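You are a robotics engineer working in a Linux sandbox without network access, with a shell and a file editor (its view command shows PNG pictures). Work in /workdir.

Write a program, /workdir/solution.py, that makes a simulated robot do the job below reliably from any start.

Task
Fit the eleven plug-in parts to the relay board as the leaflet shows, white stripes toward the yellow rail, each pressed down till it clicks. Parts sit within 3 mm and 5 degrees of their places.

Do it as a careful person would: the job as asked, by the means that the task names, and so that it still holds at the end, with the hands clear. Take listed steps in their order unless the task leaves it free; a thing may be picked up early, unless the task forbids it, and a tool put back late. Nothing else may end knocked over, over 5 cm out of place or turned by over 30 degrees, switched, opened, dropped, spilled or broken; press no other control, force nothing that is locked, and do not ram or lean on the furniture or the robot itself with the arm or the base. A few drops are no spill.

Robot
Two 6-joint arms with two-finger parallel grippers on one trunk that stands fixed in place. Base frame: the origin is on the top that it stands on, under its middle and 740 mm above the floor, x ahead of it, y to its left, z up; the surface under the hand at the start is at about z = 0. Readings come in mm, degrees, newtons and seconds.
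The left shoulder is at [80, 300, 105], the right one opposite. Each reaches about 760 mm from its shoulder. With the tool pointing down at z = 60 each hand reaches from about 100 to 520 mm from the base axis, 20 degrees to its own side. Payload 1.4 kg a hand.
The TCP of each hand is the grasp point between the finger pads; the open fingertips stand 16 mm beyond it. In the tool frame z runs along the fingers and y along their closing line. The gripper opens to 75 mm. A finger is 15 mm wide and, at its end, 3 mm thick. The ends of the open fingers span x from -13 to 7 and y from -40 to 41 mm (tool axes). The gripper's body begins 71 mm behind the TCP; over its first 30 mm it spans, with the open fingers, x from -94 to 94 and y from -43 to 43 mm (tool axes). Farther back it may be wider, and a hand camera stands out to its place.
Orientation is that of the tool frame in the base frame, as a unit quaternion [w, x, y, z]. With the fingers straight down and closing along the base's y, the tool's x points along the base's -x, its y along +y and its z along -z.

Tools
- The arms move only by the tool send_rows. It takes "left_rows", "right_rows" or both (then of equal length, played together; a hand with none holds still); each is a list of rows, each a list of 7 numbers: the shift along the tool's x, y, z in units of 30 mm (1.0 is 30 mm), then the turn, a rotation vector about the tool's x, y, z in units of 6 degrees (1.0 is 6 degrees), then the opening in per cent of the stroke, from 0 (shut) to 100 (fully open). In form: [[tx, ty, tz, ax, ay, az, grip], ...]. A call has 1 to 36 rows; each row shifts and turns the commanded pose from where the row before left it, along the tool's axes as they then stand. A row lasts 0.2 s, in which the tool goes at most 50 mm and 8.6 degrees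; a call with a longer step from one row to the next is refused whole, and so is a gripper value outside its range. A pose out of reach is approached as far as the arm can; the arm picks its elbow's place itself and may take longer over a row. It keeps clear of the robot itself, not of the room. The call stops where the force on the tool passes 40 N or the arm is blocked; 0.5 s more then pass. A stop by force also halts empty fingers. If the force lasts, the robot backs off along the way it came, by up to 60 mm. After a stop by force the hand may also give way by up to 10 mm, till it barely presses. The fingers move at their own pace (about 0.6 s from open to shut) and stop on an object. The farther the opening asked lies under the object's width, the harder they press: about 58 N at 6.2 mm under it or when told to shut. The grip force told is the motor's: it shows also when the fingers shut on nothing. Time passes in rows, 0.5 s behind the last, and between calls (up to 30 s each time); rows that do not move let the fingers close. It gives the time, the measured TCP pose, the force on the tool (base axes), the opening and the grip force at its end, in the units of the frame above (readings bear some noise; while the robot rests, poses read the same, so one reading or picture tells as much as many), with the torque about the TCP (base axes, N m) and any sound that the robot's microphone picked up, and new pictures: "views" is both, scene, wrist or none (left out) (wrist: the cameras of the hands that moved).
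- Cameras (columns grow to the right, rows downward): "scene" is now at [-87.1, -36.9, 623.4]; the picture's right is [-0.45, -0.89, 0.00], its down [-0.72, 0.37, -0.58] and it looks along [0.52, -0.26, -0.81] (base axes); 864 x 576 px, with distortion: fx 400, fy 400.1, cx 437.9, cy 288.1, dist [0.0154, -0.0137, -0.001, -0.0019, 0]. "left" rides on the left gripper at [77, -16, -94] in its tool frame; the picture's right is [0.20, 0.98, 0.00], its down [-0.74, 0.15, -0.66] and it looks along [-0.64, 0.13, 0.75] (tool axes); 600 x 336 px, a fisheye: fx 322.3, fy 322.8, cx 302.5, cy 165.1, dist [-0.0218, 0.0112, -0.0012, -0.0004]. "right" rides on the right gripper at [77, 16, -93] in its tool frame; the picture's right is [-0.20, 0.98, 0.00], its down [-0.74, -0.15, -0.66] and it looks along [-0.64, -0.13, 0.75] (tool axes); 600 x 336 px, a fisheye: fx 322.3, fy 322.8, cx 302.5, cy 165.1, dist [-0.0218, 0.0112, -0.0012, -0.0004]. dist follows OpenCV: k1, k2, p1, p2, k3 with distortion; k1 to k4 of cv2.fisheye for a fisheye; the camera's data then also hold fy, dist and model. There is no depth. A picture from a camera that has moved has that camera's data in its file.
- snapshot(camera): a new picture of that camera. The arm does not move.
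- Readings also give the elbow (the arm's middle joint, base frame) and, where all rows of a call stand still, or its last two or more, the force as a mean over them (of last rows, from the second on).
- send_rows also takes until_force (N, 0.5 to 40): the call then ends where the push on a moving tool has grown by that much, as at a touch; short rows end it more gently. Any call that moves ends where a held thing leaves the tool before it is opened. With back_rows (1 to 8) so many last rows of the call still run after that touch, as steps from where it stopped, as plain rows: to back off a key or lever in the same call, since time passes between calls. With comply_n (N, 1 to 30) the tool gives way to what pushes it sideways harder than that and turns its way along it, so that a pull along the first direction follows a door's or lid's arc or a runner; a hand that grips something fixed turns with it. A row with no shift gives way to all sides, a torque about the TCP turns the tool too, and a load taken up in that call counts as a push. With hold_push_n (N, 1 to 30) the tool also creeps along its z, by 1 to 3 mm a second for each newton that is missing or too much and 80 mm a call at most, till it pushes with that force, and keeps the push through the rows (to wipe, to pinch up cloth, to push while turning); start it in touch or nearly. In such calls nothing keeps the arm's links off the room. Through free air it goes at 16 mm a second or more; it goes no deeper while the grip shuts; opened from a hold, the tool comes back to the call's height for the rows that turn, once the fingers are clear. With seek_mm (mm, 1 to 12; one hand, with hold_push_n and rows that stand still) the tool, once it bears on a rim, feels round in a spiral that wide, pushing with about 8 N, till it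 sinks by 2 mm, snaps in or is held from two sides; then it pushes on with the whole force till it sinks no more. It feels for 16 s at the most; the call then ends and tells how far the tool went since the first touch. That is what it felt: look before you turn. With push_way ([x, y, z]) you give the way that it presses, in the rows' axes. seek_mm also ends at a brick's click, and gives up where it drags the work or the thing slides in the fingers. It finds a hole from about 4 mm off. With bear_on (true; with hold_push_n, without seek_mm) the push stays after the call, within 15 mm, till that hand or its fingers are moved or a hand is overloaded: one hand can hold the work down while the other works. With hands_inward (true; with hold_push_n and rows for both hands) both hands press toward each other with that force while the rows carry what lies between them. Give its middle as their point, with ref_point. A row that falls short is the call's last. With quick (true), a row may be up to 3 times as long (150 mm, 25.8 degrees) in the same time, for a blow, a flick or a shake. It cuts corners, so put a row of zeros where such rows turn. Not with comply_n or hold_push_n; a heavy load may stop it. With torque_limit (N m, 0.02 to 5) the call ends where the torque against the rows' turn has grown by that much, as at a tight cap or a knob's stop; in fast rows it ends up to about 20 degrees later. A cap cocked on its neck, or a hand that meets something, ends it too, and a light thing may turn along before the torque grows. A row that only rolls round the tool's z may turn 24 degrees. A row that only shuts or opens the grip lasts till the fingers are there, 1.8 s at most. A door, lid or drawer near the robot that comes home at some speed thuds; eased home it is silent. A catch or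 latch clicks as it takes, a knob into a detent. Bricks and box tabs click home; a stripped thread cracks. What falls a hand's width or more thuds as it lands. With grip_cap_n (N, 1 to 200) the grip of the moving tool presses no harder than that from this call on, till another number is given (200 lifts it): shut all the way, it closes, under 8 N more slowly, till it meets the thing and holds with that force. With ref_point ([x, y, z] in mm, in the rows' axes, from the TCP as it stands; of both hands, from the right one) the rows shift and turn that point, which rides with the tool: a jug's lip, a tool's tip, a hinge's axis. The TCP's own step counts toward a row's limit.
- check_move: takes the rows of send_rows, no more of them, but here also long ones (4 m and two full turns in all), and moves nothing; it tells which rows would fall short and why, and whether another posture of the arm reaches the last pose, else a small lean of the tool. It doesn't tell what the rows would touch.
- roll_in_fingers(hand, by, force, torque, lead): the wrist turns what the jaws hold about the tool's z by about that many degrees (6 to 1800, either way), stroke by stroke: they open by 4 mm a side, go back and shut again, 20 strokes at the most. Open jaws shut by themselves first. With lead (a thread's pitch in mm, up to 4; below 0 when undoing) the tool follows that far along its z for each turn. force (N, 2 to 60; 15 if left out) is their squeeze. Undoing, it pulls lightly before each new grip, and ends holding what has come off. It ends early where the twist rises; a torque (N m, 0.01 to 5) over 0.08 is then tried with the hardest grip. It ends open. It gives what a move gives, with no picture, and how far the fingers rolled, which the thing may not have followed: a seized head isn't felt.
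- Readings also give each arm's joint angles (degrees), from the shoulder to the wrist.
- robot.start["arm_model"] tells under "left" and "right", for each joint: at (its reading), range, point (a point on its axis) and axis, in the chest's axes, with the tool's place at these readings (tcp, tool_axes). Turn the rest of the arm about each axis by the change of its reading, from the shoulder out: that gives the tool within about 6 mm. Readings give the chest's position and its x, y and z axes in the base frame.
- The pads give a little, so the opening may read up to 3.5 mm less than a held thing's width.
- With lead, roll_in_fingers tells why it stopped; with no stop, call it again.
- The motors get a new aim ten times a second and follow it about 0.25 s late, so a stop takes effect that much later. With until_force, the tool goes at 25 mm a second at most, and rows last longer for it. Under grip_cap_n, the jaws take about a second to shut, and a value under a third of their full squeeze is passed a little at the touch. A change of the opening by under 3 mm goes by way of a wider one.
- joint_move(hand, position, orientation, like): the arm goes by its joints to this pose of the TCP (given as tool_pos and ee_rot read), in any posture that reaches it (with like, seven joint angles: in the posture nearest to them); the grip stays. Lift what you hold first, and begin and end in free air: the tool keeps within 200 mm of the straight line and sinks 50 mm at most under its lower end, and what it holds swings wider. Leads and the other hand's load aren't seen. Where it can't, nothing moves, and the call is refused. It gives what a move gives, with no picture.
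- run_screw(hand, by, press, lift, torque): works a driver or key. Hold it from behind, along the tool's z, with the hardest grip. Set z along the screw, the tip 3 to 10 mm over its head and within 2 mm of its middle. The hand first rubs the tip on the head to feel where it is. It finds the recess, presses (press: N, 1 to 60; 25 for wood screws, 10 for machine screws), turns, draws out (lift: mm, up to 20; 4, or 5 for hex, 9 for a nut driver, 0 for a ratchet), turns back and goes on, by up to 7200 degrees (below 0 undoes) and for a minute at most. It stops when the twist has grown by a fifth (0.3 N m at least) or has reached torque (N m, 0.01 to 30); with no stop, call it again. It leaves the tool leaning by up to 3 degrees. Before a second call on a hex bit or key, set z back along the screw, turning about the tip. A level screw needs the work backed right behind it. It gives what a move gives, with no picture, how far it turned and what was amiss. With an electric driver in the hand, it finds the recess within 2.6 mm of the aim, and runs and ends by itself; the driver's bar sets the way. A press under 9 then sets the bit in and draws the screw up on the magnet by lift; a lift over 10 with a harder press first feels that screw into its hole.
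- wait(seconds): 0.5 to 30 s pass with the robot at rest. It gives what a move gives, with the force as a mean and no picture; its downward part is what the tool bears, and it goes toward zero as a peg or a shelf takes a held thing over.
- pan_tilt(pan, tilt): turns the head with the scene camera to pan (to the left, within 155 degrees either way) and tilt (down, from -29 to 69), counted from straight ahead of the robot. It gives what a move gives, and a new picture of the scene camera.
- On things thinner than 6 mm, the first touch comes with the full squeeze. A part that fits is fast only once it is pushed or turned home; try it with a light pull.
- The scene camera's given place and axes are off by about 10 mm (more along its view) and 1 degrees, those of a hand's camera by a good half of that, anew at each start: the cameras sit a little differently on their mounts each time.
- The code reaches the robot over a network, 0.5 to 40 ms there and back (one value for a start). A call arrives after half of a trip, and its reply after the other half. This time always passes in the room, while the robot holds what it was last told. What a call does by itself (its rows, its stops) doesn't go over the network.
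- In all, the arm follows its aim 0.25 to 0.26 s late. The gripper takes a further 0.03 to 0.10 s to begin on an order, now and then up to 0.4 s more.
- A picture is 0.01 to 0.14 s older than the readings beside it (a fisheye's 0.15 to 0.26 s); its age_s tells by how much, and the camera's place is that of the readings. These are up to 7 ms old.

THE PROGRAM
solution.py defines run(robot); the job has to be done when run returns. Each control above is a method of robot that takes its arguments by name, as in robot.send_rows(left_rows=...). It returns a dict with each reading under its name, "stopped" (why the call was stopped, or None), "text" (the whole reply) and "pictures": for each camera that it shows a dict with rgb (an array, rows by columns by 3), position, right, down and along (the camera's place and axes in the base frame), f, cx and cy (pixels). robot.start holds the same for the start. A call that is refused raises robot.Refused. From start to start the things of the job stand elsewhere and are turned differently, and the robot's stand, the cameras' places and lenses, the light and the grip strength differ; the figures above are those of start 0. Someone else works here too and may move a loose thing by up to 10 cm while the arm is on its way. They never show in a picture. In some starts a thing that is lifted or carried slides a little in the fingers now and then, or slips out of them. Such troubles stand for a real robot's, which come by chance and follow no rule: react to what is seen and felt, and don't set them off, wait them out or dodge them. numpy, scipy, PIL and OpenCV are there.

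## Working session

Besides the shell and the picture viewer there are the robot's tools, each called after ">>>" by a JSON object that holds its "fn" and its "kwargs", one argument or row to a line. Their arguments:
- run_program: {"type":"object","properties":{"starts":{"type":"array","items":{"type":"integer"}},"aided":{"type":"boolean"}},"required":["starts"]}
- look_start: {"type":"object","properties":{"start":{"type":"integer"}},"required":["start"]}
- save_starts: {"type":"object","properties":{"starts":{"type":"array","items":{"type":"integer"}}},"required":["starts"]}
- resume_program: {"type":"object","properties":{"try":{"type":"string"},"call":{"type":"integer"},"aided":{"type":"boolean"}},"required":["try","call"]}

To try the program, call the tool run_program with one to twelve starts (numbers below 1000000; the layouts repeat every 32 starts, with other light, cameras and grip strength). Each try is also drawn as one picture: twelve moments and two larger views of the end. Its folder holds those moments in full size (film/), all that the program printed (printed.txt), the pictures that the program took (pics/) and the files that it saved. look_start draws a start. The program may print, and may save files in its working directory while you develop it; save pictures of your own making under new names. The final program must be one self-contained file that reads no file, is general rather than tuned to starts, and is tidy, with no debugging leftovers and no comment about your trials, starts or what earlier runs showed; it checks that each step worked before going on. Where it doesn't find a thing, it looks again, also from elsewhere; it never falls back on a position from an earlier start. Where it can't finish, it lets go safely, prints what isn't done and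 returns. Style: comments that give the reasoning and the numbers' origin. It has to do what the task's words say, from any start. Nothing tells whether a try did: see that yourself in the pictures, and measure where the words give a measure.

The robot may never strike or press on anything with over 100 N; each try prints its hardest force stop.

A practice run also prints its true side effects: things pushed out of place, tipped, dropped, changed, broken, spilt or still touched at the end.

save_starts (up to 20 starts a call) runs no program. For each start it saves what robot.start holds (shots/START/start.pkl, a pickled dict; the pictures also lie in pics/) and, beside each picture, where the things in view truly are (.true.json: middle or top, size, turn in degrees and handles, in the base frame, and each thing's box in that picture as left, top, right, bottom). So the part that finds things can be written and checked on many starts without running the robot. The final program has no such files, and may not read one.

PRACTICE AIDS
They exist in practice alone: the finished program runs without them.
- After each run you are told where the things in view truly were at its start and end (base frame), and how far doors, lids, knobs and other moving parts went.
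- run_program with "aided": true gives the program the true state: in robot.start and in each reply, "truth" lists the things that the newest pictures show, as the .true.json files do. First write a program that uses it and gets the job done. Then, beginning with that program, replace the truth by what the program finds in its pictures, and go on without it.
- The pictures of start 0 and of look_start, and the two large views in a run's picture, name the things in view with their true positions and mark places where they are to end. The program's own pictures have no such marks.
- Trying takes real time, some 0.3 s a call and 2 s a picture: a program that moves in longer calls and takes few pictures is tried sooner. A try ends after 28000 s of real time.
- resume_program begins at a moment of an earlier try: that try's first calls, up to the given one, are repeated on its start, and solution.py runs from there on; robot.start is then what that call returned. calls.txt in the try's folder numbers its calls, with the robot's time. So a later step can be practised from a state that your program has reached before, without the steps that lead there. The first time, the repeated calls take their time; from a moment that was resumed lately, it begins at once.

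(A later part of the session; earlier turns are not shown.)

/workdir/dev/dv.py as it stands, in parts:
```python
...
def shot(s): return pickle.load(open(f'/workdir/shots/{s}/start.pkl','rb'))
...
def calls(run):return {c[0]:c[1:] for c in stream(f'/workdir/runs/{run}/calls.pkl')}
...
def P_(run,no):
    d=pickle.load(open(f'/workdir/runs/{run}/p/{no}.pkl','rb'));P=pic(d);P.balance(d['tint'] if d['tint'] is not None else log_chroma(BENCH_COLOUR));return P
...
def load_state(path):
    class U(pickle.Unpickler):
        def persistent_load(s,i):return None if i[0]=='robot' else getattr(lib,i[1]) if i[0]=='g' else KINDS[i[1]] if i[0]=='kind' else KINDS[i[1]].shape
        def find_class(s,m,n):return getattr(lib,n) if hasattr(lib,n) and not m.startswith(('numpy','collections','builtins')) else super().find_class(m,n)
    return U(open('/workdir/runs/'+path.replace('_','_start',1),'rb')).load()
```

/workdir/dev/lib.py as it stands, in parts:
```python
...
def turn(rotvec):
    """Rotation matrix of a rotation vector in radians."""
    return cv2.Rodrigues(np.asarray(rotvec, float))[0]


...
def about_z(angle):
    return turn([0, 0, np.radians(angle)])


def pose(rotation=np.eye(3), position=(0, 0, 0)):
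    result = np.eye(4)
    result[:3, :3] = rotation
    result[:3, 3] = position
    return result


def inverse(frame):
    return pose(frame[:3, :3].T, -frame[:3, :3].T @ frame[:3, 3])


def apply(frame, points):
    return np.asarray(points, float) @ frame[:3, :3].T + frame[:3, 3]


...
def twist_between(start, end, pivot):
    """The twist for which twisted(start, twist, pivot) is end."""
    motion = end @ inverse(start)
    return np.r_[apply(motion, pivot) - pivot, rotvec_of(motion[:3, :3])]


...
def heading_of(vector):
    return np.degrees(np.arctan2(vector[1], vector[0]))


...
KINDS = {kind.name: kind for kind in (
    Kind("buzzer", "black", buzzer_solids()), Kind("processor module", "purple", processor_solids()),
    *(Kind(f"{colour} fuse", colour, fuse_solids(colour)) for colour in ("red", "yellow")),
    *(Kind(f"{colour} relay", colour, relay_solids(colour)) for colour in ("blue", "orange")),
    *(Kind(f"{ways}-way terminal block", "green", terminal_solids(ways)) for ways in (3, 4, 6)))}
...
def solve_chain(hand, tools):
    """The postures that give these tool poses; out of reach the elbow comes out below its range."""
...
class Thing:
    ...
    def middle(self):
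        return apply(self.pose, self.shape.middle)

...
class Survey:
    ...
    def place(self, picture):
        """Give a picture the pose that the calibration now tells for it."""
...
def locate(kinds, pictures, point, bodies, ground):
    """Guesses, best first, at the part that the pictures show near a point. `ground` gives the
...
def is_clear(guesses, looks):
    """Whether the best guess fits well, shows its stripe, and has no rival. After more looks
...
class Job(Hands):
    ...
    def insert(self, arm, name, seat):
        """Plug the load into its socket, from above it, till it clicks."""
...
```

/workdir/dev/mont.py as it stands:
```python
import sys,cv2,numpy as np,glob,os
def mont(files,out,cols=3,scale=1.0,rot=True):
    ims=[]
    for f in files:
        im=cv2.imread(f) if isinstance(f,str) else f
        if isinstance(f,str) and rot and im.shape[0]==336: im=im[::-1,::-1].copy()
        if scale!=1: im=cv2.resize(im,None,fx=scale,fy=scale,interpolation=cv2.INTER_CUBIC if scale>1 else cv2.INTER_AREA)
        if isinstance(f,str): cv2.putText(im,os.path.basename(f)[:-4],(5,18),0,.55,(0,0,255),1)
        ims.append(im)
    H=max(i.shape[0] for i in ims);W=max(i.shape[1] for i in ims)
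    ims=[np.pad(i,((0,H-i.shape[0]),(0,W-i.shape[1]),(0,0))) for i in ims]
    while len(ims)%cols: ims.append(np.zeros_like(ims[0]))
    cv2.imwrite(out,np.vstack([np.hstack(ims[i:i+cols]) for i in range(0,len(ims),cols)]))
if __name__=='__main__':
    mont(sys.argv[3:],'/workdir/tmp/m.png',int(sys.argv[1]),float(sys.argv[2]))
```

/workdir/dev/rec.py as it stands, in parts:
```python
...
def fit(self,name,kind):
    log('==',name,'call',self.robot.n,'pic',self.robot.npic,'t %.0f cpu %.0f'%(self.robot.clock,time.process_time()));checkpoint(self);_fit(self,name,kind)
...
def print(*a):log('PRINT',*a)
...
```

```bash
cd /workdir; grep -l check_move dev/*.py; cat dev/exp7.py | head -60; cat dev/sfit.py | head -60; sed -n 70,90p dev/dv.py; cat dev/see.py
```

```text
dev/exp1.py
dev/exp6.py
dev/lib.py
dev/smoke.py
def begin(robot):
    c=Hands(robot);pics=robot.start['pictures']
    P=c.develop(pics['scene']);ok=c.find_fixtures(P);c.notice(P) if False else 0
    for h,a in c.arms.items():c.sight_fingers(c.develop(pics[h],a))
    c.look_round();log('spots',[(s.colour,s.middle) for s in c.spots])
    c.calibrate(c.fitter,6);c.board.doubt=1.5
    c.look_round();log('spots',[(s.colour,s.middle) for s in c.spots],'kit',[(k.pose[:2,3],heading_of(k.pose[:,0])) for k in c.kitting])
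    return c
def trace(c,arm,tag,target):
    log('    ',tag,c.robot.n,'t%.1f'%c.robot.clock,twist_between(target,arm.tool,target[:3,3])*K57,'F',arm.force,'w',arm.width)
def insert(c,arm,load,name,seat):
    kind=load.kind;rim=seat_of(name,kind)[1];local=inverse(c.board.pose)@seat
    c.go(arm,postures_for(arm.hand,shifted(seat,(rim+22)*UP)@inverse(load.in_tool)),load=load)
    for h in (rim+8,rim+3):
        P=c.look_at_load(arm,load);held=[load.body(P.tool)]
        fit=Fit([P],BOARD,c.board.pose,stiffness(3,1),(8,5,3,2,2),c.bodies([c.board])+held,pivot=seat[:3,3])
        log('  local',P.no,'%.2f %d'%(fit.share,fit.matched),twist_between(c.board.pose,fit.pose,seat[:3,3])*K57,told(c,kind,P.tool@load.in_tool));note(P,'board','',fit.pose)
        target=fit.pose@local@inverse(load.in_tool)
        arm.settle(shifted(target,h*UP),.6);trace(c,arm,'hover',target)
    checkpoint(c,arm=arm,load=load,name=name,target=target)
    c.approach(arm,shifted(target,-3*UP));trace(c,arm,'touch',target)
    way=(-UP@arm.tool[:3,:3]).tolist()
    for F in (10,20,30):
        arm.send([],rest=5,hold_push_n=F,push_way=way);trace(c,arm,'push%d'%F,target)
    c.snap(arm);log('   true',near_truth(c,kind,apply(seat,kind.shape.middle)),'seat',apply(seat,kind.shape.middle))
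    arm.send([],opening=load.width+8,rest=1);trace(c,arm,'open',target)
    c.leave(arm);P=c.snap(arm);c.fitted[name]=Thing(kind,kind.shape,seat,doubt=.5);note(P,'fitted',kind.name,seat)
    log('   true',near_truth(c,kind,apply(seat,kind.shape.middle)))
def run(robot):
    robot=Rec(robot);c=begin(robot);done=0
    for st in STEPS:
      for name,k in st.items():
        kind=KINDS[k];log('==',name,robot.n,'cpu %.0f'%time.process_time());arm=load=None
        try:
            for sp in [s for s in c.spots if s.colour==kind.colour and c.nearest_arm(s.middle) is c.fitter and np.linalg.norm(s.middle-c.fitter.base)<660]:
                if not any(p.kind is kind for p in c.parts):c.inspect(sp)
            part=next((p for p in c.parts if p.kind is kind),None)
            if not part:continue
            for _ in range(3):
                S=c.board.pose@seat_of(name,kind)[0];plan=Plan(c,kind,np.array([S]+[S@pose(about_z(180))]*(not kind.striped)),[part])
                picks=plan.picks(part,lambda a:0 if a is c.fitter else np.inf)
                if not picks:log('no pick');break
                cost,arm,i=picks[0];G=plan.grasps;log('pick cost %.1f'%cost,apply(G.frames[i],(0,0,16)),G.frames[i][:3,2],G.widths[i])
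                load=c.pick(arm,part,G.frames[i],G.widths[i]);c.look_at_load(arm,load)
                is_seat,frame=next(plan.destinations(arm,load,G.seating[i]))
                if is_seat:insert(c,arm,load,name,frame);break
                c.set_down(arm,load,frame);part=c.parts[-1]
        except Setback as e:
            log('setback',e)
            if arm and arm.opening==0:arm.send([],opening=75,rest=1)
        except Exception:log(traceback.format_exc());return
    checkpoint(c)
import sys;sys.path.insert(0,'/workdir/dev')
from dv import *
import inspect,textwrap
src=textwrap.dedent(inspect.getsource(Survey.solve))
def load():return {**pickle.load(open('tmp/sights0.pkl','rb')),**pickle.load(open('tmp/sights1.pkl','rb'))}
def tq(h,read):
    t=gravity_torques(h,read);T,J,A=chain(h,read)
    t[5]=np.cross(apply(T,[20,0,-100])-J[5],-0.00981*.3*UP)@A[5]
    t[4]=(np.cross(apply(T,[20,0,-100])-J[4],-0.00981*.3*UP)+np.cross(56*T[:3,2],-0.00981*.6*UP))@A[4];return t
F=dict(o=(lambda v:np.ones(6),[2.5]*6),g=(lambda v:tq(v.camera,v.read),[1e-3,.3,.3,.5,.5,.5]),p=(lambda v:v.c0[2],[.15]*6),
  s=(lambda v:np.tanh(tq(v.camera,v.read)/.05),[1e-3,1e-3,1e-3,.3,.3,.3]),k=(lambda v:np.radians(v.read-[0,20,90,50,0,0]),[.5]*6),
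  e=(lambda v:np.cos(np.radians(v.read-[0,20,90,50,0,0]))-1,[.5]*6),P=(lambda v:v.c0[2]*(abs(tq(v.camera,v.read))<.1),[1e-3]*3+[.2]*3))
for use in sys.argv[1:]:
    n=len(use);code=src.replace('18 + 18 * i',f'18+{6*n}*i').replace('54 + 6',f'{18+12*n}+6').replace('at + 18].reshape(3, 6)',f'at+{6*n}].reshape(-1,6)').replace('np.arange(18)',f'np.arange({6*n})').replace('self.weighed = len','self.ev=(np.linalg.slogdet(matrix)[1]-np.log(priors).sum()+(priors*now**2).sum());self.weighed = len')
    ns=dict(vars(lib));exec(code,ns);Survey.solve=ns['solve'];Survey.JOINT_SPREAD=np.array([F[u][1] for u in use]);tot=[];E=[];allst=[]
    for run,c in load().items():
        S=c.survey
        for v,*_ in S.sightings:
            if v.camera!='scene':v.c0=v.causes;v.causes=np.array([F[u][0](v) for u in use])
        for a in c.arms.values():a.errors=np.vstack([a.errors[0],np.zeros((n-1,6))])
        S.solve([],6);st=np.array(S.strains);tot.append(S.ev+(40*np.log(1+st/40)).sum());E.append(c.arms['right'].errors);allst+=list(st)
    print(use,np.round(tot),round(sum(tot)),'median strain',np.median(allst).round(1));print('  mean',np.mean(E,0)[1:].round(2).tolist(),'\n  std',np.std(E,0)[1:].round(2).tolist())
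    class U(pickle.Unpickler):
        def persistent_load(s,i):return None if i[0]=='robot' else getattr(lib,i[1]) if i[0]=='g' else KINDS[i[1]] if i[0]=='kind' else KINDS[i[1]].shape
        def find_class(s,m,n):return getattr(lib,n) if hasattr(lib,n) and not m.startswith(('numpy','collections','builtins')) else super().find_class(m,n)
    return U(open('/workdir/runs/'+path.replace('_','_start',1),'rb')).load()
# see.py run:no[,no..] ... -> tmp/m.png : pictures with the known things' outlines (as of the time of the picture) and noted fits
import sys;sys.path.insert(0,'/workdir/dev')
from dv import *
ims=[];sc=float(os.environ.get('SC',0.85))
for a in sys.argv[1:]:
    run,nos=a.split(':');run=run.replace('_','_start')
    N=notes(run) if os.path.exists(f'runs/{run}/notes.pkl') else []
    for no in nos.split(','):
      for no in (range(int(no.split('-')[0]),int(no.split('-')[-1])+1)):
        P=P_(run,no);things=[(shapeof(n),T) for n,T in P.things]+[(BOARD,P.board)]*(P.board is not None)
        pts=np.vstack([outline(P,S,T)[::2] for S,T in things]+[np.zeros((0,2))]);extra=[np.zeros((0,2))]
        for n,p,tool,what,kn,T in N:
            if n==no:P.pose=p;extra.append(outline(P,BOARD if what=='board' else KINDS[kn].shape,T))
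        s=sc*(1 if P.fisheye else 600/864)
        im=show(P,[pts,np.vstack(extra)] if not os.environ.get('RAW') else [],s)[:int(336*sc*1.0) if P.fisheye else None]
        im=cv2.resize(im,(int(600*sc),int(336*sc)));ims.append(label(im,f'{run} {no} {P.camera} {P.by[-2 if P.by[-1] in ("snap","overlook") else -1]} c{P.call}'))
n=int(os.environ.get('N',3))
while len(ims)%n:ims.append(ims[0]*0)
cv2.imwrite('tmp/m.png',np.vstack([np.hstack(ims[i:i+n]) for i in range(0,len(ims),n)]))
```

```bash
cd /workdir; grep -n "" runs/016_start26/log.txt | sed -n '/== K2/,$p' | grep -v "  load\|  recheck" | cut -c1-200 | head -40
```

```text
116:== K2 call 400 pic 122 t 819 cpu 142
117:inspect 124 orange [131. 114.  12.] -> orange relay [105.6 109.1  19.2] yaw -104 tilt 1 | true orange re [105.0, 122.0, 19.0] -104.0 0
119:  picked 415 right  width 19.9 of 20.6 [ 0.   0.  28.5] [ 0.   0.2 -1. ]
123:  push 430 orange relay True 3:4.9 o3:4.8 7:3.0 12:1.6 17:-1.8! end [-0.7 -0.6 -1.8 -0.1  0.4 -0. ] F [ 0.2  0.7 16.3] z [ 0.1  0.1 -1. ]
124:== K3 call 433 pic 128 t 881 cpu 156
125:inspect 130 orange [339.1  85.5  12. ] -> orange relay [311.9  98.1  19.2] yaw -131 tilt 0 | true orange re [310.0, 113.0, 19.0] -131.0 0
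127:  picked 448 right  width 26.0 of 27.0 [-1.   0.  16.5] [-0.2  0.  -1. ]
131:  push 460 orange relay True 3:5.0 o3:4.8 7:3.0 12:1.3 17:-2.1! end [-2.3  0.4 -2.1 -0.3  0.3 -0.3] F [-0.3 -1.3 14.8] z [-0.1  0.1 -1. ]
132:== K4 call 463 pic 134 t 936 cpu 160
133:inspect 140 blue [ 682.5 -525.1   12. ] -> None
134:look round 143 blu(681,-521) gre(472,-356) gre(385,-28) 2 0
135:inspect 148 blue [ 681.4 -521.5   12. ] -> None
136:inspect 154 blue [ 684.2 -521.6   12. ] -> blue relay [ 663.3 -512.2   20.6] yaw -25 tilt 1 | true blue rela [662.0, -498.0, 19.0] -25.0 0
137: X 505 155 recheck the blue relay is not where it was 0.49/0.39/370
138: X 505 155 pick the blue relay is not where it was 0.49/0.39/370
139:PRINT setback at K4: the blue relay is not where it was
140:inspect 157 blue [ 713.4 -529.8   12. ] -> blue relay [ 664.7 -513.4   18.8] yaw -24 tilt 1 | true blue rela [662.0, -498.0, 19.0] -25.0 0
141: X 511 158 recheck the blue relay is not where it was 0.41/0.46/596
142: X 511 158 pick the blue relay is not where it was 0.41/0.46/596
143:PRINT setback at K4: the blue relay is not where it was
144:inspect 164 blue [ 679.4 -515.9   19. ] -> None
145:look round 167 blu(681,-520) gre(472,-356) gre(387,-28) 2 0
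146:inspect 173 blue [ 681.9 -520.7   12. ] -> None
147:   ! 540 {'stopped': '1 (right hand): the force on the tool passed its limit at 40 N (the readings are'}
148:PRINT setback at K4: the right arm did not arrive: stopped in row 1 (right hand): the force on the tool passed its limit at 40 N (the readings are from after the stop); the commanded pose is now t
149:   ! 541 {'stopped': '1 (right hand): the force on the tool passed its limit at 40 N (the readings are'}
150: X 541 173 look_round the right arm cannot be drawn back 0.41/0.46/596
151:PRINT setback at K4: the right arm cannot be drawn back
152:   ! 542 {'stopped': '1 (right hand): the force on the tool passed its limit at 40 N (the readings are'}
153: X 542 173 look_round the right arm cannot be drawn back 0.41/0.46/596
154:PRINT setback at K4: the right arm cannot be drawn back
155:   ! 543 {'stopped': '1 (right hand): the force on the tool passed its limit at 40 N (the readings are'}
156: X 543 173 look_round the right arm cannot be drawn back 0.41/0.46/596
157:PRINT setback at K4: the right arm cannot be drawn back
158:   ! 544 {'stopped': '1 (right hand): the force on the tool passed its limit at 40 N (the readings are'}
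159: X 544 173 look_round the right arm cannot be drawn back 0.41/0.46/596
160:PRINT setback at K4: the right arm cannot be drawn back
161:   ! 545 {'stopped': '1 (right hand): the force on the tool passed its limit at 40 N (the readings are'}
162: X 545 173 look_round the right arm cannot be drawn back 0.41/0.46/596
163:PRINT setback at K4: the right arm cannot be drawn back
```

```bash
cd /workdir; export OMP_NUM_THREADS=1 OPENBLAS_NUM_THREADS=1; SC=0.7 python3 dev/see.py 016_26:135-140,153-158,171-173 && cat > tmp/a2.py <<'EOF'
import sys; sys.path.insert(0,'dev')
from dv import *
C=calls('016_start26')
for n in range(534,545):
    name,k,r=C[n]
    print(n,name,len(k.get('right_rows',[])),r.get('right_tool_pos'),r.get('right_joint angles'),r.get('right_ft_force'),r.get('right_moment'),str(r.get('stopped'))[:80])
    if n in(540,541):print('   ',np.array(k['right_rows'][:2]))
EOF
python3 tmp/a2.py; cat dev/exp6.py | head -50
```

```text
534 send_rows 23 [625.2, -497.1, 73.3] [-14.9, 61.6, 0.0, 28.2, 64.3, 90.7, -82.8] [-5.8, 0.7, -2.4] [-0.05, 0.01, 0.02] None
535 snapshot 0 None None None None None
536 send_rows 29 [641.5, -475.7, 100.4] [-21.7, 65.4, 0.0, 16.0, 69.8, 87.3, 86.2] [-2.7, 1.5, 1.9] [-0.04, -0.02, -0.01] None
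537 snapshot 0 None None None None None
538 send_rows 19 [640.1, -490.8, 72.1] [-18.7, 70.9, 0.0, 9.7, 62.4, 88.8, 2.0] [15.2, -5.8, 10.5] [-0.11, -0.05, 0.07] None
539 snapshot 0 None None None None None
540 send_rows 14 [609.7, -481.8, 8.2] [-18.8, 69.3, 0.0, 24.1, 61.0, 88.9, 1.9] [-78.0, 26.4, 1.2] [-0.13, -0.15, -0.02] stopped in row 1 (right hand): the force on the tool passed its limit at 40 N (t
    [[  0.18   1.01  -0.51  -0.19   0.36   1.08 100.  ]
 [  0.39   0.94  -0.53  -0.13   0.38   1.08 100.  ]]
541 send_rows 28 [610.1, -480.5, 7.8] [-18.6, 69.1, 0.0, 24.5, 60.8, 88.9, 1.9] [-101.3, 34.1, -4.0] [0.02, -0.22, 0.04] stopped in row 1 (right hand): the force on the tool passed its limit at 40 N (t
    [[ -0.55   0.03  -0.82  -0.02  -0.5   -0.01 100.  ]
 [ -0.55   0.03  -0.82  -0.02  -0.5   -0.01 100.  ]]
542 send_rows 28 [609.5, -483.2, 7.8] [-18.9, 70.0, 0.0, 22.6, 61.9, 88.8, 1.9] [-67.9, 23.9, 5.1] [-0.23, -0.18, 0.03] stopped in row 1 (right hand): the force on the tool passed its limit at 40 N (t
543 send_rows 28 [609.2, -482.7, 7.7] [-18.9, 69.6, 0.0, 23.6, 61.4, 88.8, 1.8] [-73.3, 25.4, 1.3] [-0.14, -0.18, -0.01] stopped in row 1 (right hand): the force on the tool passed its limit at 40 N (t
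544 send_rows 28 [606.4, -480.5, 1.5] [-18.7, 69.4, 0.0, 25.2, 61.1, 88.9, 1.9] [-122.7, 42.5, -7.2] [-0.2, -0.26, -0.03] stopped in row 1 (right hand): the force on the tool passed its limit at 40 N (t
def run(robot):
    robot=Rec(robot);out=[]
    seed=int(abs(robot.start['right_tool_pos'][0]*10));rng=np.random.default_rng(seed)
    hand='right' if seed%2 else 'left'
    a=Arm(robot,hand)
    a.swing(np.array([[a.posture[0],0,80,60,0,0],[0,-10,80,50,0,0]]),rest=2)
    n=0;t0=time.time()
    while n<450:
        p=rng.uniform([-100,-70,60,-88,-88,-118],[100,60,175,88,88,118]);T=chain(hand,p)[0]
        r=np.linalg.norm(T[:2,3]-a.base[:2])
        if not(5<T[2,3]<130 and r<230 and T[2,2]<-.5):continue
        n+=1
        P=np.linspace(a.read,p,31);tools=chain(hand,P)[0];rows=[]
        for b,c in zip(tools,tools[1:]):
            s=inverse(b)@c;rows.append([*s[:3,3]/30,*np.degrees(rotvec_of(s[:3,:3]))/6,100])
        try:r=robot.r.check_move(**{hand+'_rows':np.array(rows).tolist()})
        except Exception as e:r=dict(text='REFUSED '+str(e))
        out.append((hand,P,r['text']))
    pickle.dump(out,open('probe.pkl','wb'));print(hand,time.time()-t0)
```

View /workdir/tmp/m.png

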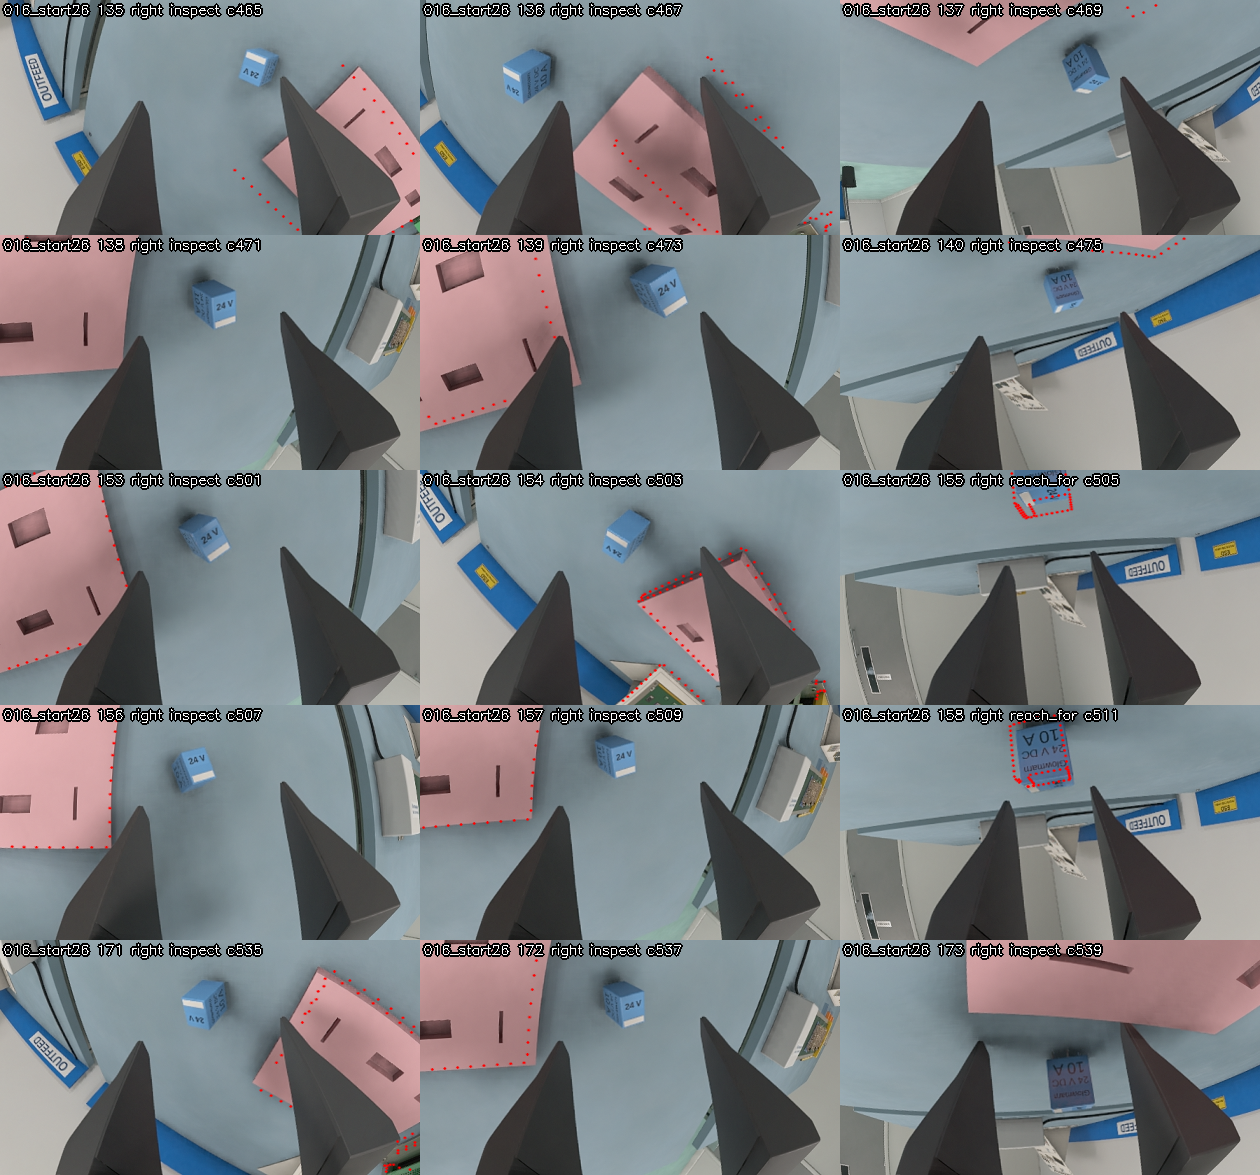

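```bash
cd /workdir; export OMP_NUM_THREADS=1 OPENBLAS_NUM_THREADS=1; cat > tmp/a2.py <<'EOF'
import sys; sys.path.insert(0,'dev')
from dv import *
C=calls('016_start26')
print(C[540][2]['text'])
for n in list(range(463,540))+list(range(545,560)):
    name,k,r=C[n]
    if name=='send_rows' and 'right_rows' in k: print(n,len(k.get('right_rows',[])),r.get('right_tool_pos'),np.delete(r.get('right_joint angles'),2).tolist(),r.get('right_ft_force'),str(r.get('stopped'))[:0],r['clock'])
EOF
python3 tmp/a2.py | cut -c1-900; ls runs/016_start26/film
```

```text
clock: 1141.5
left_tool_pos: [319.8, 244.7, 209.8]
left_ee_rot: [0.337, 0.12, 0.933, -0.032]
left_ft_force: [0.8, 0.3, 0.5]
left_moment: [-0.03, -0.02, -0.01]
left_width: 75.0
left_gripper_force: 0.1
left_joint angles: [12.1, -25.3, 0.0, 110.7, 55.1, 89.5, -2.4]
left_elbow: [-30.3, 319.0, 344.4]
right_tool_pos: [609.7, -481.8, 8.2]
right_ee_rot: [0.22, 0.172, 0.96, -0.023]
right_ft_force: [-78.0, 26.4, 1.2]
right_moment: [-0.13, -0.15, -0.02]
right_width: 75.2
right_gripper_force: 0.0
right_joint angles: [-18.8, 69.3, 0.0, 24.1, 61.0, 88.9, 1.9]
right_elbow: [313.4, -385.5, 197.1]
right joints allow a turn about the tool's z of: [120.0, -120.0]
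chest position: [-0.0, -0.1, 105.1]
chest axes: [[1.0, 0.0, 0.0005], [0.0, 1.0, -0.0004], [-0.0005, 0.0004, 1.0]]
head pan, tilt: [-39.1, 37.4]
stops so far: 3, the hardest at 40 N
stopped in row 1 (right hand): the force on the tool passed its limit at 40 N (the readings are from after the stop); the commanded pose is now the measured one
463 4 [421.1, -174.1, 91.4] [21.0, 28.2, 75.9, 83.2, 80.1, -112.2] [-0.2, 0.2, -1.1]  935.7
464 14 [640.6, -488.0, 86.9] [-9.2, 64.6, 24.7, 65.3, 108.2, -99.5] [2.3, 0.8, 0.4]  939.3
466 9 [594.7, -494.0, 73.3] [-15.4, 42.7, 64.7, 46.3, 91.0, -104.9] [-7.0, 2.1, -2.6]  942.3
468 26 [608.9, -451.3, 66.2] [-14.0, 60.6, 28.5, 66.4, 106.1, 49.9] [-6.5, 0.8, -1.4]  949.0
470 12 [640.4, -473.7, 81.1] [-21.6, 61.1, 28.7, 62.7, 87.2, 86.8] [-3.4, 1.5, -1.1]  953.3
472 7 [637.7, -485.3, 79.5] [-22.6, 55.0, 42.0, 56.6, 86.8, 108.2] [0.1, 0.8, -2.0]  956.7
474 21 [567.3, -498.3, 74.1] [-27.5, 36.6, 76.2, 27.0, 68.3, -4.1] [0.7, -0.3, -0.1]  963.7
476 21 [-22.6, -608.5, 185.1] [-105.8, -3.6, 95.7, 61.2, 88.9, 1.8] [-1.1, -3.2, 2.2]  968.7
480 25 [631.8, -506.0, 78.3] [-29.2, 66.1, 24.1, 66.6, 69.1, 102.3] [-5.5, 3.1, -1.4]  979.9
482 11 [619.5, -416.7, 76.4] [-11.1, 48.7, 50.2, 57.8, 107.0, 96.5] [-5.4, 0.8, -2.9]  983.4
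484 9 [634.5, -501.5, 107.7] [-29.3, 44.0, 68.1, 26.4, 66.7, 103.5] [1.5, -0.1, -0.3]  986.6
486 16 [651.0, -489.0, 66.8] [-15.3, 57.3, 40.5, 41.4, 105.7, 26.9] [0.3, -0.2, 0.5]  991.5
488 9 [646.4, -506.4, 68.2] [-24.4, 61.8, 32.4, 45.0, 70.1, -3.2] [1.1, -0.4, 0.8]  994.1
490 25 [-20.4, -608.1, 185.7] [-105.4, -3.5, 95.4, 61.6, 89.1, 2.1] [-0.6, -3.2, 3.1]  1000.3
494 20 [400.4, -189.8, 114.4] [10.4, 4.7, 104.3, 59.7, 88.0, 110.3] [-0.6, 0.0, 0.5]  1010.0
496 11 [213.5, -32.9, 129.9] [35.2, 9.4, 106.1, 71.2, 55.5, 78.3] [2.1, -0.2, 0.7]  1013.9
498 16 [556.8, -370.3, 125.1] [-18.9, 43.9, 49.8, 77.7, 71.2, 101.4] [-1.5, 1.2, 0.1]  1018.3
500 8 [645.4, -485.2, 81.6] [-22.1, 56.8, 38.3, 57.6, 87.5, 108.8] [-1.8, 0.2, 0.3]  1021.3
502 35 [619.6, -518.3, 76.3] [-22.4, 52.6, 45.5, 56.4, 72.2, -111.3] [6.5, -3.0, 1.2]  1029.7
504 21 [666.4, -498.6, 71.7] [-17.4, 66.2, 22.8, 47.8, 94.5, 6.3] [-0.5, 0.1, 1.0]  1039.2
506 22 [624.4, -521.9, 91.4] [-35.1, 58.9, 46.4, 43.6, 48.5, 95.9] [-2.7, 2.2, 0.2]  1044.8
508 8 [635.5, -480.7, 104.2] [-22.6, 58.8, 28.5, 63.6, 86.5, 86.7] [-0.9, 0.7, 0.5]  1047.4
510 15 [662.1, -493.9, 52.1] [-17.3, 64.5, 29.6, 44.7, 93.7, 6.6] [-6.3, 1.6, -0.8]  1055.8
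512 20 [632.5, -498.9, 89.2] [-28.6, 62.5, 29.1, 63.9, 69.2, 101.7] [-6.5, 3.2, 0.2]  1061.1
514 21 [645.9, -495.5, 54.4] [-19.0, 57.6, 41.9, 39.8, 88.6, 2.2] [-0.1, 0.0, 0.5]  1066.7
516 21 [631.4, -523.2, 89.4] [-22.6, 60.1, 28.5, 65.8, 71.8, -112.4] [1.9, 0.1, 1.2]  1071.9
518 12 [627.2, -481.9, 76.7] [-8.1, 43.4, 74.1, 23.4, 111.3, -100.1] [2.5, -0.2, 0.3]  1075.8
520 31 [648.4, -455.3, 83.8] [-14.5, 65.6, 17.5, 70.3, 105.9, 92.9] [1.1, 0.0, 1.4]  1084.1
522 6 [634.3, -476.0, 81.8] [-21.9, 59.9, 30.4, 63.0, 87.4, 86.9] [-9.0, 4.7, -2.3]  1086.8
524 24 [-23.1, -605.2, 191.9] [-105.6, -3.3, 93.7, 63.5, 89.7, 1.8] [-0.3, -2.5, 2.9]  1092.8
528 25 [631.5, -507.4, 83.6] [-29.3, 66.6, 22.0, 67.8, 69.3, 101.8] [2.1, -1.3, 1.5]  1103.5
530 26 [601.8, -496.5, 70.4] [-22.3, 62.6, 24.2, 66.8, 71.3, -46.0] [3.2, -0.3, 0.7]  1110.0
532 15 [607.4, -462.4, 72.9] [-20.3, 59.5, 30.1, 63.9, 87.4, 43.1] [-1.4, 0.2, -0.3]  1114.6
534 23 [625.2, -497.1, 73.3] [-14.9, 61.6, 28.2, 64.3, 90.7, -82.8] [-5.8, 0.7, -2.4]  1120.8
536 29 [641.5, -475.7, 100.4] [-21.7, 65.4, 16.0, 69.8, 87.3, 86.2] [-2.7, 1.5, 1.9]  1128.3
538 19 [640.1, -490.8, 72.1] [-18.7, 70.9, 9.7, 62.4, 88.8, 2.0] [15.2, -5.8, 10.5]  1134.1
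545 28 [607.8, -481.9, 3.9] [-18.8, 70.7, 22.0, 62.5, 88.9, 1.9] [-83.0, 27.6, 0.5]  1160.5
546 28 [609.7, -483.1, 7.7] [-18.9, 70.1, 22.5, 61.9, 88.8, 1.8] [-68.4, 24.3, 4.0]  1167.0
547 28 [609.6, -481.5, 7.3] [-18.7, 69.7, 23.4, 61.5, 88.9, 1.9] [-73.9, 24.8, 2.2]  1173.9
548 28 [609.7, -482.9, 8.6] [-18.9, 69.3, 24.0, 61.0, 88.8, 1.9] [-72.0, 24.9, 1.6]  1179.7
549 28 [611.2, -482.2, 11.1] [-18.7, 68.8, 24.5, 60.6, 88.9, 1.9] [-112.8, 38.8, -6.9]  1190.8
550 28 [608.1, -482.3, 5.4] [-18.9, 69.7, 23.7, 61.5, 88.8, 1.9] [-88.5, 30.3, -0.6]  1197.3
551 28 [605.3, -481.5, 0.2] [-18.9, 69.6, 24.9, 61.3, 88.8, 1.8] [-126.3, 43.1, -8.5]  1202.1
552 28 [611.6, -481.3, 10.2] [-18.7, 69.9, 22.5, 61.7, 88.9, 1.9] [-62.5, 21.0, 4.9]  1210.4
553 28 [613.7, -484.3, 16.5] [-18.9, 68.6, 23.9, 60.5, 88.9, 1.9] [-73.4, 25.6, 1.0]  1214.4
554 20 [607.9, -475.3, 6.1] [-18.3, 69.5, 23.9, 62.1, 88.6, 2.1] [-82.1, 29.2, -0.7]  1246.5
555 23 [607.7, -472.6, 4.2] [-17.9, 69.5, 24.2, 62.1, 89.0, 2.1] [-109.0, 34.8, -6.1]  1272.9
556 27 [606.1, -474.2, 2.5] [-18.2, 70.1, 23.4, 62.7, 89.0, 2.1] [-65.6, 21.9, 2.6]  1283.9
557 21 [609.3, -469.3, 9.6] [-17.7, 68.5, 25.1, 61.6, 88.6, 2.2] [-83.9, 32.1, 4.9]  1301.1
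558 27 [613.4, -461.5, 12.1] [-16.7, 68.8, 24.2, 61.9, 89.0, 2.2] [-80.2, 24.0, 2.4]  1317.0
559 20 [610.2, -461.1, 5.3] [-16.8, 70.2, 22.5, 63.3, 89.1, 2.3] [-84.9, 25.7, -0.3]  1344.3
00_0s.png
01_72s.png
02_179s.png
03_352s.png
04_462s.png
05_647s.png
06_890s.png
07_1095s.png
08_1247s.png
09_1474s.png
10_1869s.png
11_2132s.png
```

```bash
cd /workdir; export OMP_NUM_THREADS=1 OPENBLAS_NUM_THREADS=1; sed -i 's/^FAM=.*/FAM=[(335,-300,-90),(335,-200,-90),(449.1,-187.4,-45),(378.3,-187.4,-45),(378.3,-116.7,-45),(378.3,-258.1,-45)]/' dev/rec.py; cat > tmp/a3.py <<'EOF'
import sys; sys.path.insert(0,'dev')
from dv import *
c,_=load_state('016_26/state463.pkl')
print([(k.pose[:2,3],heading_of(k.pose[:,0]),k.doubt) for k in c.kitting],c.board.pose[:3,3])
print(c.arms['right'].errors, c.survey.stands, c.survey.mounts)
kinds=[KINDS['blue relay']]
pt=np.array([664,-512,19.])
pt=apply(c.board.pose@inverse(pose(about_z(-45),(378.3,-187.4,0))),[662,-498,19.]);print('true',pt)
Ps=[]
for no in list(range(135,141))+[153,154,155,156,157,158]:
    P=P_('016_start26',no);c.survey.place(P);Ps.append(P)
    g=locate(kinds,[P],pt,[c.board.body],c.ground)
    print(no,P.read,[(q.middle.round(1),'%.0f %.0f r%d f%.2f s%.2f m%.0f st%.0f'%(heading_of(q.pose[:,0]),np.degrees(np.arccos(q.pose[2,2])),q.resting,q.filled,q.fit.share,q.merit,q.stripe)) for q in g[:2]])
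for i in range(1,6):
    g=locate(kinds,Ps[max(0,i-2):i+1],pt,[c.board.body],c.ground)
    print(i,is_clear(g,i+1),[(q.middle.round(1),'%.0f %.0f r%d f%.2f s%.2f m%.0f st%.0f'%(heading_of(q.pose[:,0]),np.degrees(np.arccos(q.pose[2,2])),q.resting,q.filled,q.fit.share,q.merit,q.stripe)) for q in g[:3]])
EOF
python3 tmp/a3.py 2>&1 | sed 's/array//g' | cut -c1-300
```

```text
[(([195.79, -20.33]), np.float64(-45.18855220718151), 1.5), (([ 577.48, -404.58]), np.float64(-45.23884765734701), 1.5)] [ 393.02 -204.     -0.05]
[[ 1.65 -0.63 -0.48 -2.13  1.4  -1.61]
 [ 0.    0.03 -0.08  0.39  0.39  0.  ]
 [-0.08  0.02 -0.02 -0.05 -0.06 -0.11]] {'left': ([  9.2 , -13.74,  -4.15,   0.  ,  -0.01,  -0.02]), 'right': ([  8.17, -12.99,  -5.92,   0.  ,  -0.  ,  -0.02]), 'scene': ([  9.28, -14.15,  -4.63,   0.  ,  -0.01,  -0.02])} {'left': ([ 3.39, -3.64,  2.45, -0.01,  0.  , -0.01]), 'right': ([ 0.17, -0.0
true [ 676.7 -514.6   19.2]
135 [ -9.16  64.61  24.69  65.27  18.19 -99.51] [(([ 652. , -513.2,   14.3]), '-27 154 r0 f0.57 s0.49 m556 st0'), (([ 649.3, -511.3,   18.9]), '-24 6 r0 f0.45 s0.34 m518 st61')]
136 [ -15.37   42.7    64.7    46.3     0.99 -104.9 ] []
137 [-14.02  60.54  28.46  66.39  16.11  49.9 ] [(([ 682.4, -515.7,   13.8]), '-24 1 r0 f0.90 s0.64 m1264 st28'), (([ 679.3, -512.2,   15.9]), '-24 0 r1 f0.84 s0.51 m1239 st31')]
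138 [-21.59  61.1   28.7   62.69  -2.8   86.8 ] [(([ 681.9, -517. ,   18.8]), '-23 1 r1 f0.99 s0.70 m1340 st62'), (([ 682.1, -517.3,   18.7]), '-23 1 r0 f0.99 s0.70 m1302 st63')]
139 [-22.61  54.97  42.01  56.63  -3.2  108.2 ] [(([ 692.3, -528.9,   24.4]), '-35 21 r0 f0.86 s0.29 m1130 st50'), (([ 699.5, -531.8,   23.3]), '11 45 r0 f0.83 s0.32 m1060 st43')]
140 [-27.52  36.58  76.15  26.97 -21.69  -4.1 ] [(([ 653.6, -512.3,   28.6]), '65 14 r0 f0.24 s0.32 m430 st1'), (([ 666.3, -517.2,   23.4]), '81 116 r0 f0.34 s0.27 m305 st0')]
153 [-22.12  56.84  38.32  57.6   -2.49 108.8 ] [(([ 678. , -516.2,   19. ]), '-24 1 r1 f0.83 s0.63 m1014 st79'), (([ 678. , -516.2,   18.8]), '-24 1 r0 f0.83 s0.62 m996 st79')]
154 [ -22.44   52.58   45.49   56.4   -17.79 -111.3 ] [(([ 679.9, -511.6,   19.5]), '-25 1 r1 f0.96 s0.67 m1243 st58'), (([ 678.3, -513.3,   21. ]), '-26 2 r0 f0.95 s0.67 m1231 st58')]
155 [-17.39  66.13  22.76  47.79   4.5    6.3 ] [(([ 693.2, -520. ,   12. ]), '-96 84 r0 f0.53 s0.51 m341 st0'), (([ 699.6, -524.6,   11.5]), '130 85 r0 f0.50 s0.49 m332 st0')]
156 [-35.11  58.91  46.43  43.63 -41.51  95.89] [(([ 680.1, -515.2,   18.7]), '-25 2 r0 f1.00 s0.56 m1138 st83'), (([ 684.2, -509.8,   21.6]), '153 84 r0 f0.49 s0.20 m599 st18')]
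157 [-22.57  58.82  28.52  63.61  -3.51  86.7 ] [(([ 679.7, -516.6,   18.6]), '-24 1 r1 f0.99 s0.69 m1281 st71'), (([ 680. , -517. ,   18.2]), '-24 1 r0 f0.99 s0.69 m1245 st71')]
158 [-17.33  64.46  29.56  44.67   3.71   6.6 ] [(([ 678.7, -512.4,   24.7]), '-103 8 r0 f0.30 s0.41 m461 st4'), (([ 670.8, -509.4,   26.5]), '53 17 r0 f0.29 s0.32 m412 st0')]
Traceback (most recent call last):
  File "/workdir/tmp/a3.py", line 16, in <module>
    print(i,is_clear(g,i+1),[(q.middle.round(1),'%.0f %.0f r%d f%.2f s%.2f m%.0f st%.0f'%(heading_of(q.pose[:,0]),np.degrees(np.arccos(q.pose[2,2])),q.resting,q.filled,q.fit.share,q.merit,q.stripe)) for q in g[:3]])
            ~~~~~~~~^^^^^^^
  File "/workdir/dev/lib.py", line 2011, in is_clear
    best, patience = guesses[0], 0.06 * max(looks - 2, 0)
                     ~~~~~~~^^^
IndexError: list index out of range
```

```bash
cd /workdir; export OMP_NUM_THREADS=1 OPENBLAS_NUM_THREADS=1; cat > tmp/a4.py <<'EOF'
import sys; sys.path.insert(0,'dev')
from dv import *
run=sys.argv[1];C=calls(run);S=shot(int(run.split('start')[1]))
def meas(r,h):
    q=r[h+'_ee_rot'];return pose(Rotation.from_quat([*q[1:],q[0]]).as_matrix(),r[h+'_tool_pos'])
h='right';cmd=meas(S,h);out=[]
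for n in sorted(C):
    name,k,r=C[n]
    if name!='send_rows' or h+'_rows' not in k:continue
    for row in k[h+'_rows']:cmd=cmd@pose(turn(np.radians(row[3:6])*6),np.array(row[:3])*30)
    m=meas(r,h);odd=[q for q in r if 'out of reach' in q]
    if r['stopped'] or odd:cmd=m
    d=twist_between(m,cmd,m[:3,3])*[1,1,1,57.3,57.3,57.3]
    jd=solve_chain(h,cmd)-solve_chain(h,m)
    if int(sys.argv[2])<=n<=int(sys.argv[3]):print(n,len(k[h+'_rows']),m[:3,3].round(0),'c-m',d.round(1),'j',jd.round(1),'F',r[h+'_ft_force'],'uf'*('until_force' in k),str(r['stopped'] or '')[15:60],'OOR'*len(odd))
EOF
python3 tmp/a4.py 016_start4 120 165 | cut -c1-230
```

```text
120 1 [ 400. -217.   54.] c-m [-3.5  3.3 -5.  -0.5  0.9  0.8] j [0.8 0.6 0.4 0.  0.4 0.1] F [0.8, 0.0, 0.7]   
121 4 [ 399. -217.   87.] c-m [-0.6  3.2  2.6 -0.3 -0.   0.8] j [ 0.7  0.1 -0.8  0.7  0.3 -0.1] F [0.1, -0.4, -0.9]   
122 8 [292. -11.  89.] c-m [-5.   4.6  1.3  0.5  0.5  0.7] j [ 0.8  0.  -0.1  0.  -0.7  0.2] F [1.3, 1.3, 1.0]   
124 27 [323.  23.  76.] c-m [-4.   4.   1.1  0.1  0.4  1.1] j [ 0.6  0.5 -1.   1.  -0.3 -0.6] F [-3.1, -4.0, -1.2]   
126 24 [287.  39.  64.] c-m [-4.1  2.8 -1.7 -0.5  0.4  0.5] j [ 0.7  0.7 -0.7  0.6 -0.   0.2] F [4.3, 4.2, -0.1]   
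128 2 [288.  38.  51.] c-m [-4.8  2.3 -3.4 -0.5  0.7  0.4] j [ 0.6  0.8 -0.3  0.4 -0.2  0.2] F [-1.4, -1.4, 0.3]   
129 4 [288.  38.  22.] c-m [-5.3  2.7 -3.5 -0.5  0.8  0.5] j [ 0.7  0.8 -0.4  0.4 -0.3  0.2] F [0.8, -0.4, 0.6] uf  
130 1 [288.  38.  21.] c-m [-5.2  2.8 -3.2 -0.3  0.8  0.5] j [ 0.7  0.8 -0.4  0.3 -0.4  0.1] F [-1.0, -0.4, 2.2]   
131 4 [288.  37.  54.] c-m [-4.5  3.6  3.6  0.3  0.2  0.4] j [ 0.6 -0.2 -0.5  0.5 -0.4  0.2] F [-1.1, -1.1, -0.3]   
133 28 [ 214. -475.   62.] c-m [ 0.7  3.4 -0.6  0.5  0.4  0.4] j [0.6 0.  0.1 0.4 0.2 0.2] F [0.3, -0.5, 0.8]   
135 4 [ 215. -474.   28.] c-m [ 1.   3.  -0.7  0.2  0.9  0.8] j [ 1.1  0.1 -0.2  0.5  0.7  0.3] F [0.9, -0.9, 1.0]   
136 3 [ 217. -474.   20.] c-m [-1.1  2.8 -6.  -0.   1.5  0.7] j [ 1.   0.6  0.6 -0.6  1.4  0.2] F [-1.7, 1.3, 4.3] uf  
137 2 [ 218. -474.   20.] c-m [ -3.7   2.9 -10.9  -0.    2.5   0.7] j [ 1.   1.1  1.1 -1.3  2.3  0.3] F [-1.6, 0.4, 9.4] uf  
138 1 [ 221. -472.   22.] c-m [ 1.   2.8 -0.1  0.1  0.5  0.5] j [ 0.8 -0.1 -0.   0.4  0.4  0.3] F [0.3, -1.1, 0.9]   
139 1 [ 220. -472.   21.] c-m [1.4 2.9 0.3 0.2 0.5 0.6] j [ 0.9 -0.  -0.2  0.6  0.4  0.3] F [0.2, -0.8, 0.4]   
140 4 [ 222. -471.   59.] c-m [ 1.2  1.2  2.9 -0.1  0.4  0.6] j [ 0.7 -0.1 -0.7  0.9  0.4  0.1] F [-0.3, -0.2, -2.3]   
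142 10 [ 205. -475.   57.] c-m [ 0.9  1.1  1.   0.2 -0.   0.8] j [ 0.4  0.3 -0.5  0.7  0.1 -0.5] F [0.5, 0.9, 0.5]   
144 2 [ 205. -475.   44.] c-m [ 0.   1.7  0.5 -0.   0.3  0.7] j [ 0.3 -0.1 -0.2  0.5  0.4 -0.3] F [-1.0, -1.1, 0.5]   
145 4 [ 204. -475.   21.] c-m [-0.5  2.1 -4.4  0.1  0.6  0.7] j [ 0.3  0.6  0.3 -0.6  0.6 -0.3] F [0.1, -0.2, 6.2] uf  
146 2 [ 204. -476.   20.] c-m [-0.6  3.3 -8.8  0.   0.8  1. ] j [ 0.5  1.1  0.8 -1.6  0.9 -0.3] F [-0.2, 0.5, 9.0] uf  
147 1 [ 213. -469.   34.] c-m [0.6 3.4 1.  0.4 0.3 0.9] j [ 0.5 -0.2 -0.1  0.8  0.4 -0.3] F [0.5, 1.4, 0.5]   
148 4 [ 214. -466.   71.] c-m [ 1.   0.1  4.2 -0.3  0.3  0.8] j [ 0.5 -0.4 -1.   1.2  0.4 -0.2] F [-0.1, 0.2, 0.1]   
149 8 [ 209. -481.   81.] c-m [1.3 1.5 4.  0.  1.  0.5] j [ 1.  -0.  -1.2  1.5  0.9  0.5] F [-1.3, -0.4, -1.3]   
151 21 [ 218. -426.   82.] c-m [-1.6  3.2 -1.5  0.3  1.2  0.6] j [ 0.9  0.4 -0.2  1.1  0.3  0.2] F [0.2, 0.0, 0.1]   
153 24 [ 201. -470.   48.] c-m [ 1.7  0.   4.1  0.4 -0.4  0.5] j [ 0.3  0.1 -0.9  1.3 -0.4 -0.3] F [0.2, 0.9, 0.6]   
155 2 [ 205. -475.   44.] c-m [0.7 0.3 2.8 0.1 0.2 0.8] j [ 0.4 -0.  -0.8  1.2  0.3 -0.3] F [1.5, 3.6, 0.1]   
156 4 [ 205. -476.   22.] c-m [-1.   1.5 -4.  -0.1  0.9  0.8] j [ 0.4  0.4  0.1 -0.4  1.  -0.2] F [-0.3, 0.6, 6.5] uf  
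157 2 [ 204. -477.   21.] c-m [ -2.1   3.5 -10.2  -0.1   1.4   1.2] j [ 0.4  1.1  0.7 -1.6  1.6 -0.4] F [0.3, 0.3, 11.4] uf  
158 2 [ 215. -468.   40.] c-m [0.6 0.8 2.6 0.3 0.2 0.6] j [ 0.4 -0.1 -0.7  1.2  0.3 -0.3] F [0.1, 0.4, 0.3]   
159 4 [ 216. -468.   77.] c-m [ 0.9  0.9  5.5 -0.3  0.1  0.8] j [ 0.5 -0.6 -0.9  1.5  0.2 -0.4] F [-0.5, 0.0, -0.5]   
160 8 [ 209. -480.   82.] c-m [ 1.1  1.9  3.9 -0.2  1.1  0.7] j [ 1.2 -0.2 -1.1  1.4  1.1  0.5] F [-1.6, 0.3, -0.8]   
162 20 [ 216. -425.   79.] c-m [ 0.1  2.5  0.9 -0.2  0.9  0.3] j [ 1.4  0.5 -0.6  1.1  1.   0.7] F [0.5, -0.3, 0.3]   
164 24 [ 233. -465.   58.] c-m [0.2 3.3 1.  0.2 0.9 0.6] j [ 0.8  0.4 -0.4  1.   0.1  0.3] F [0.1, 0.4, -0.6]   
```

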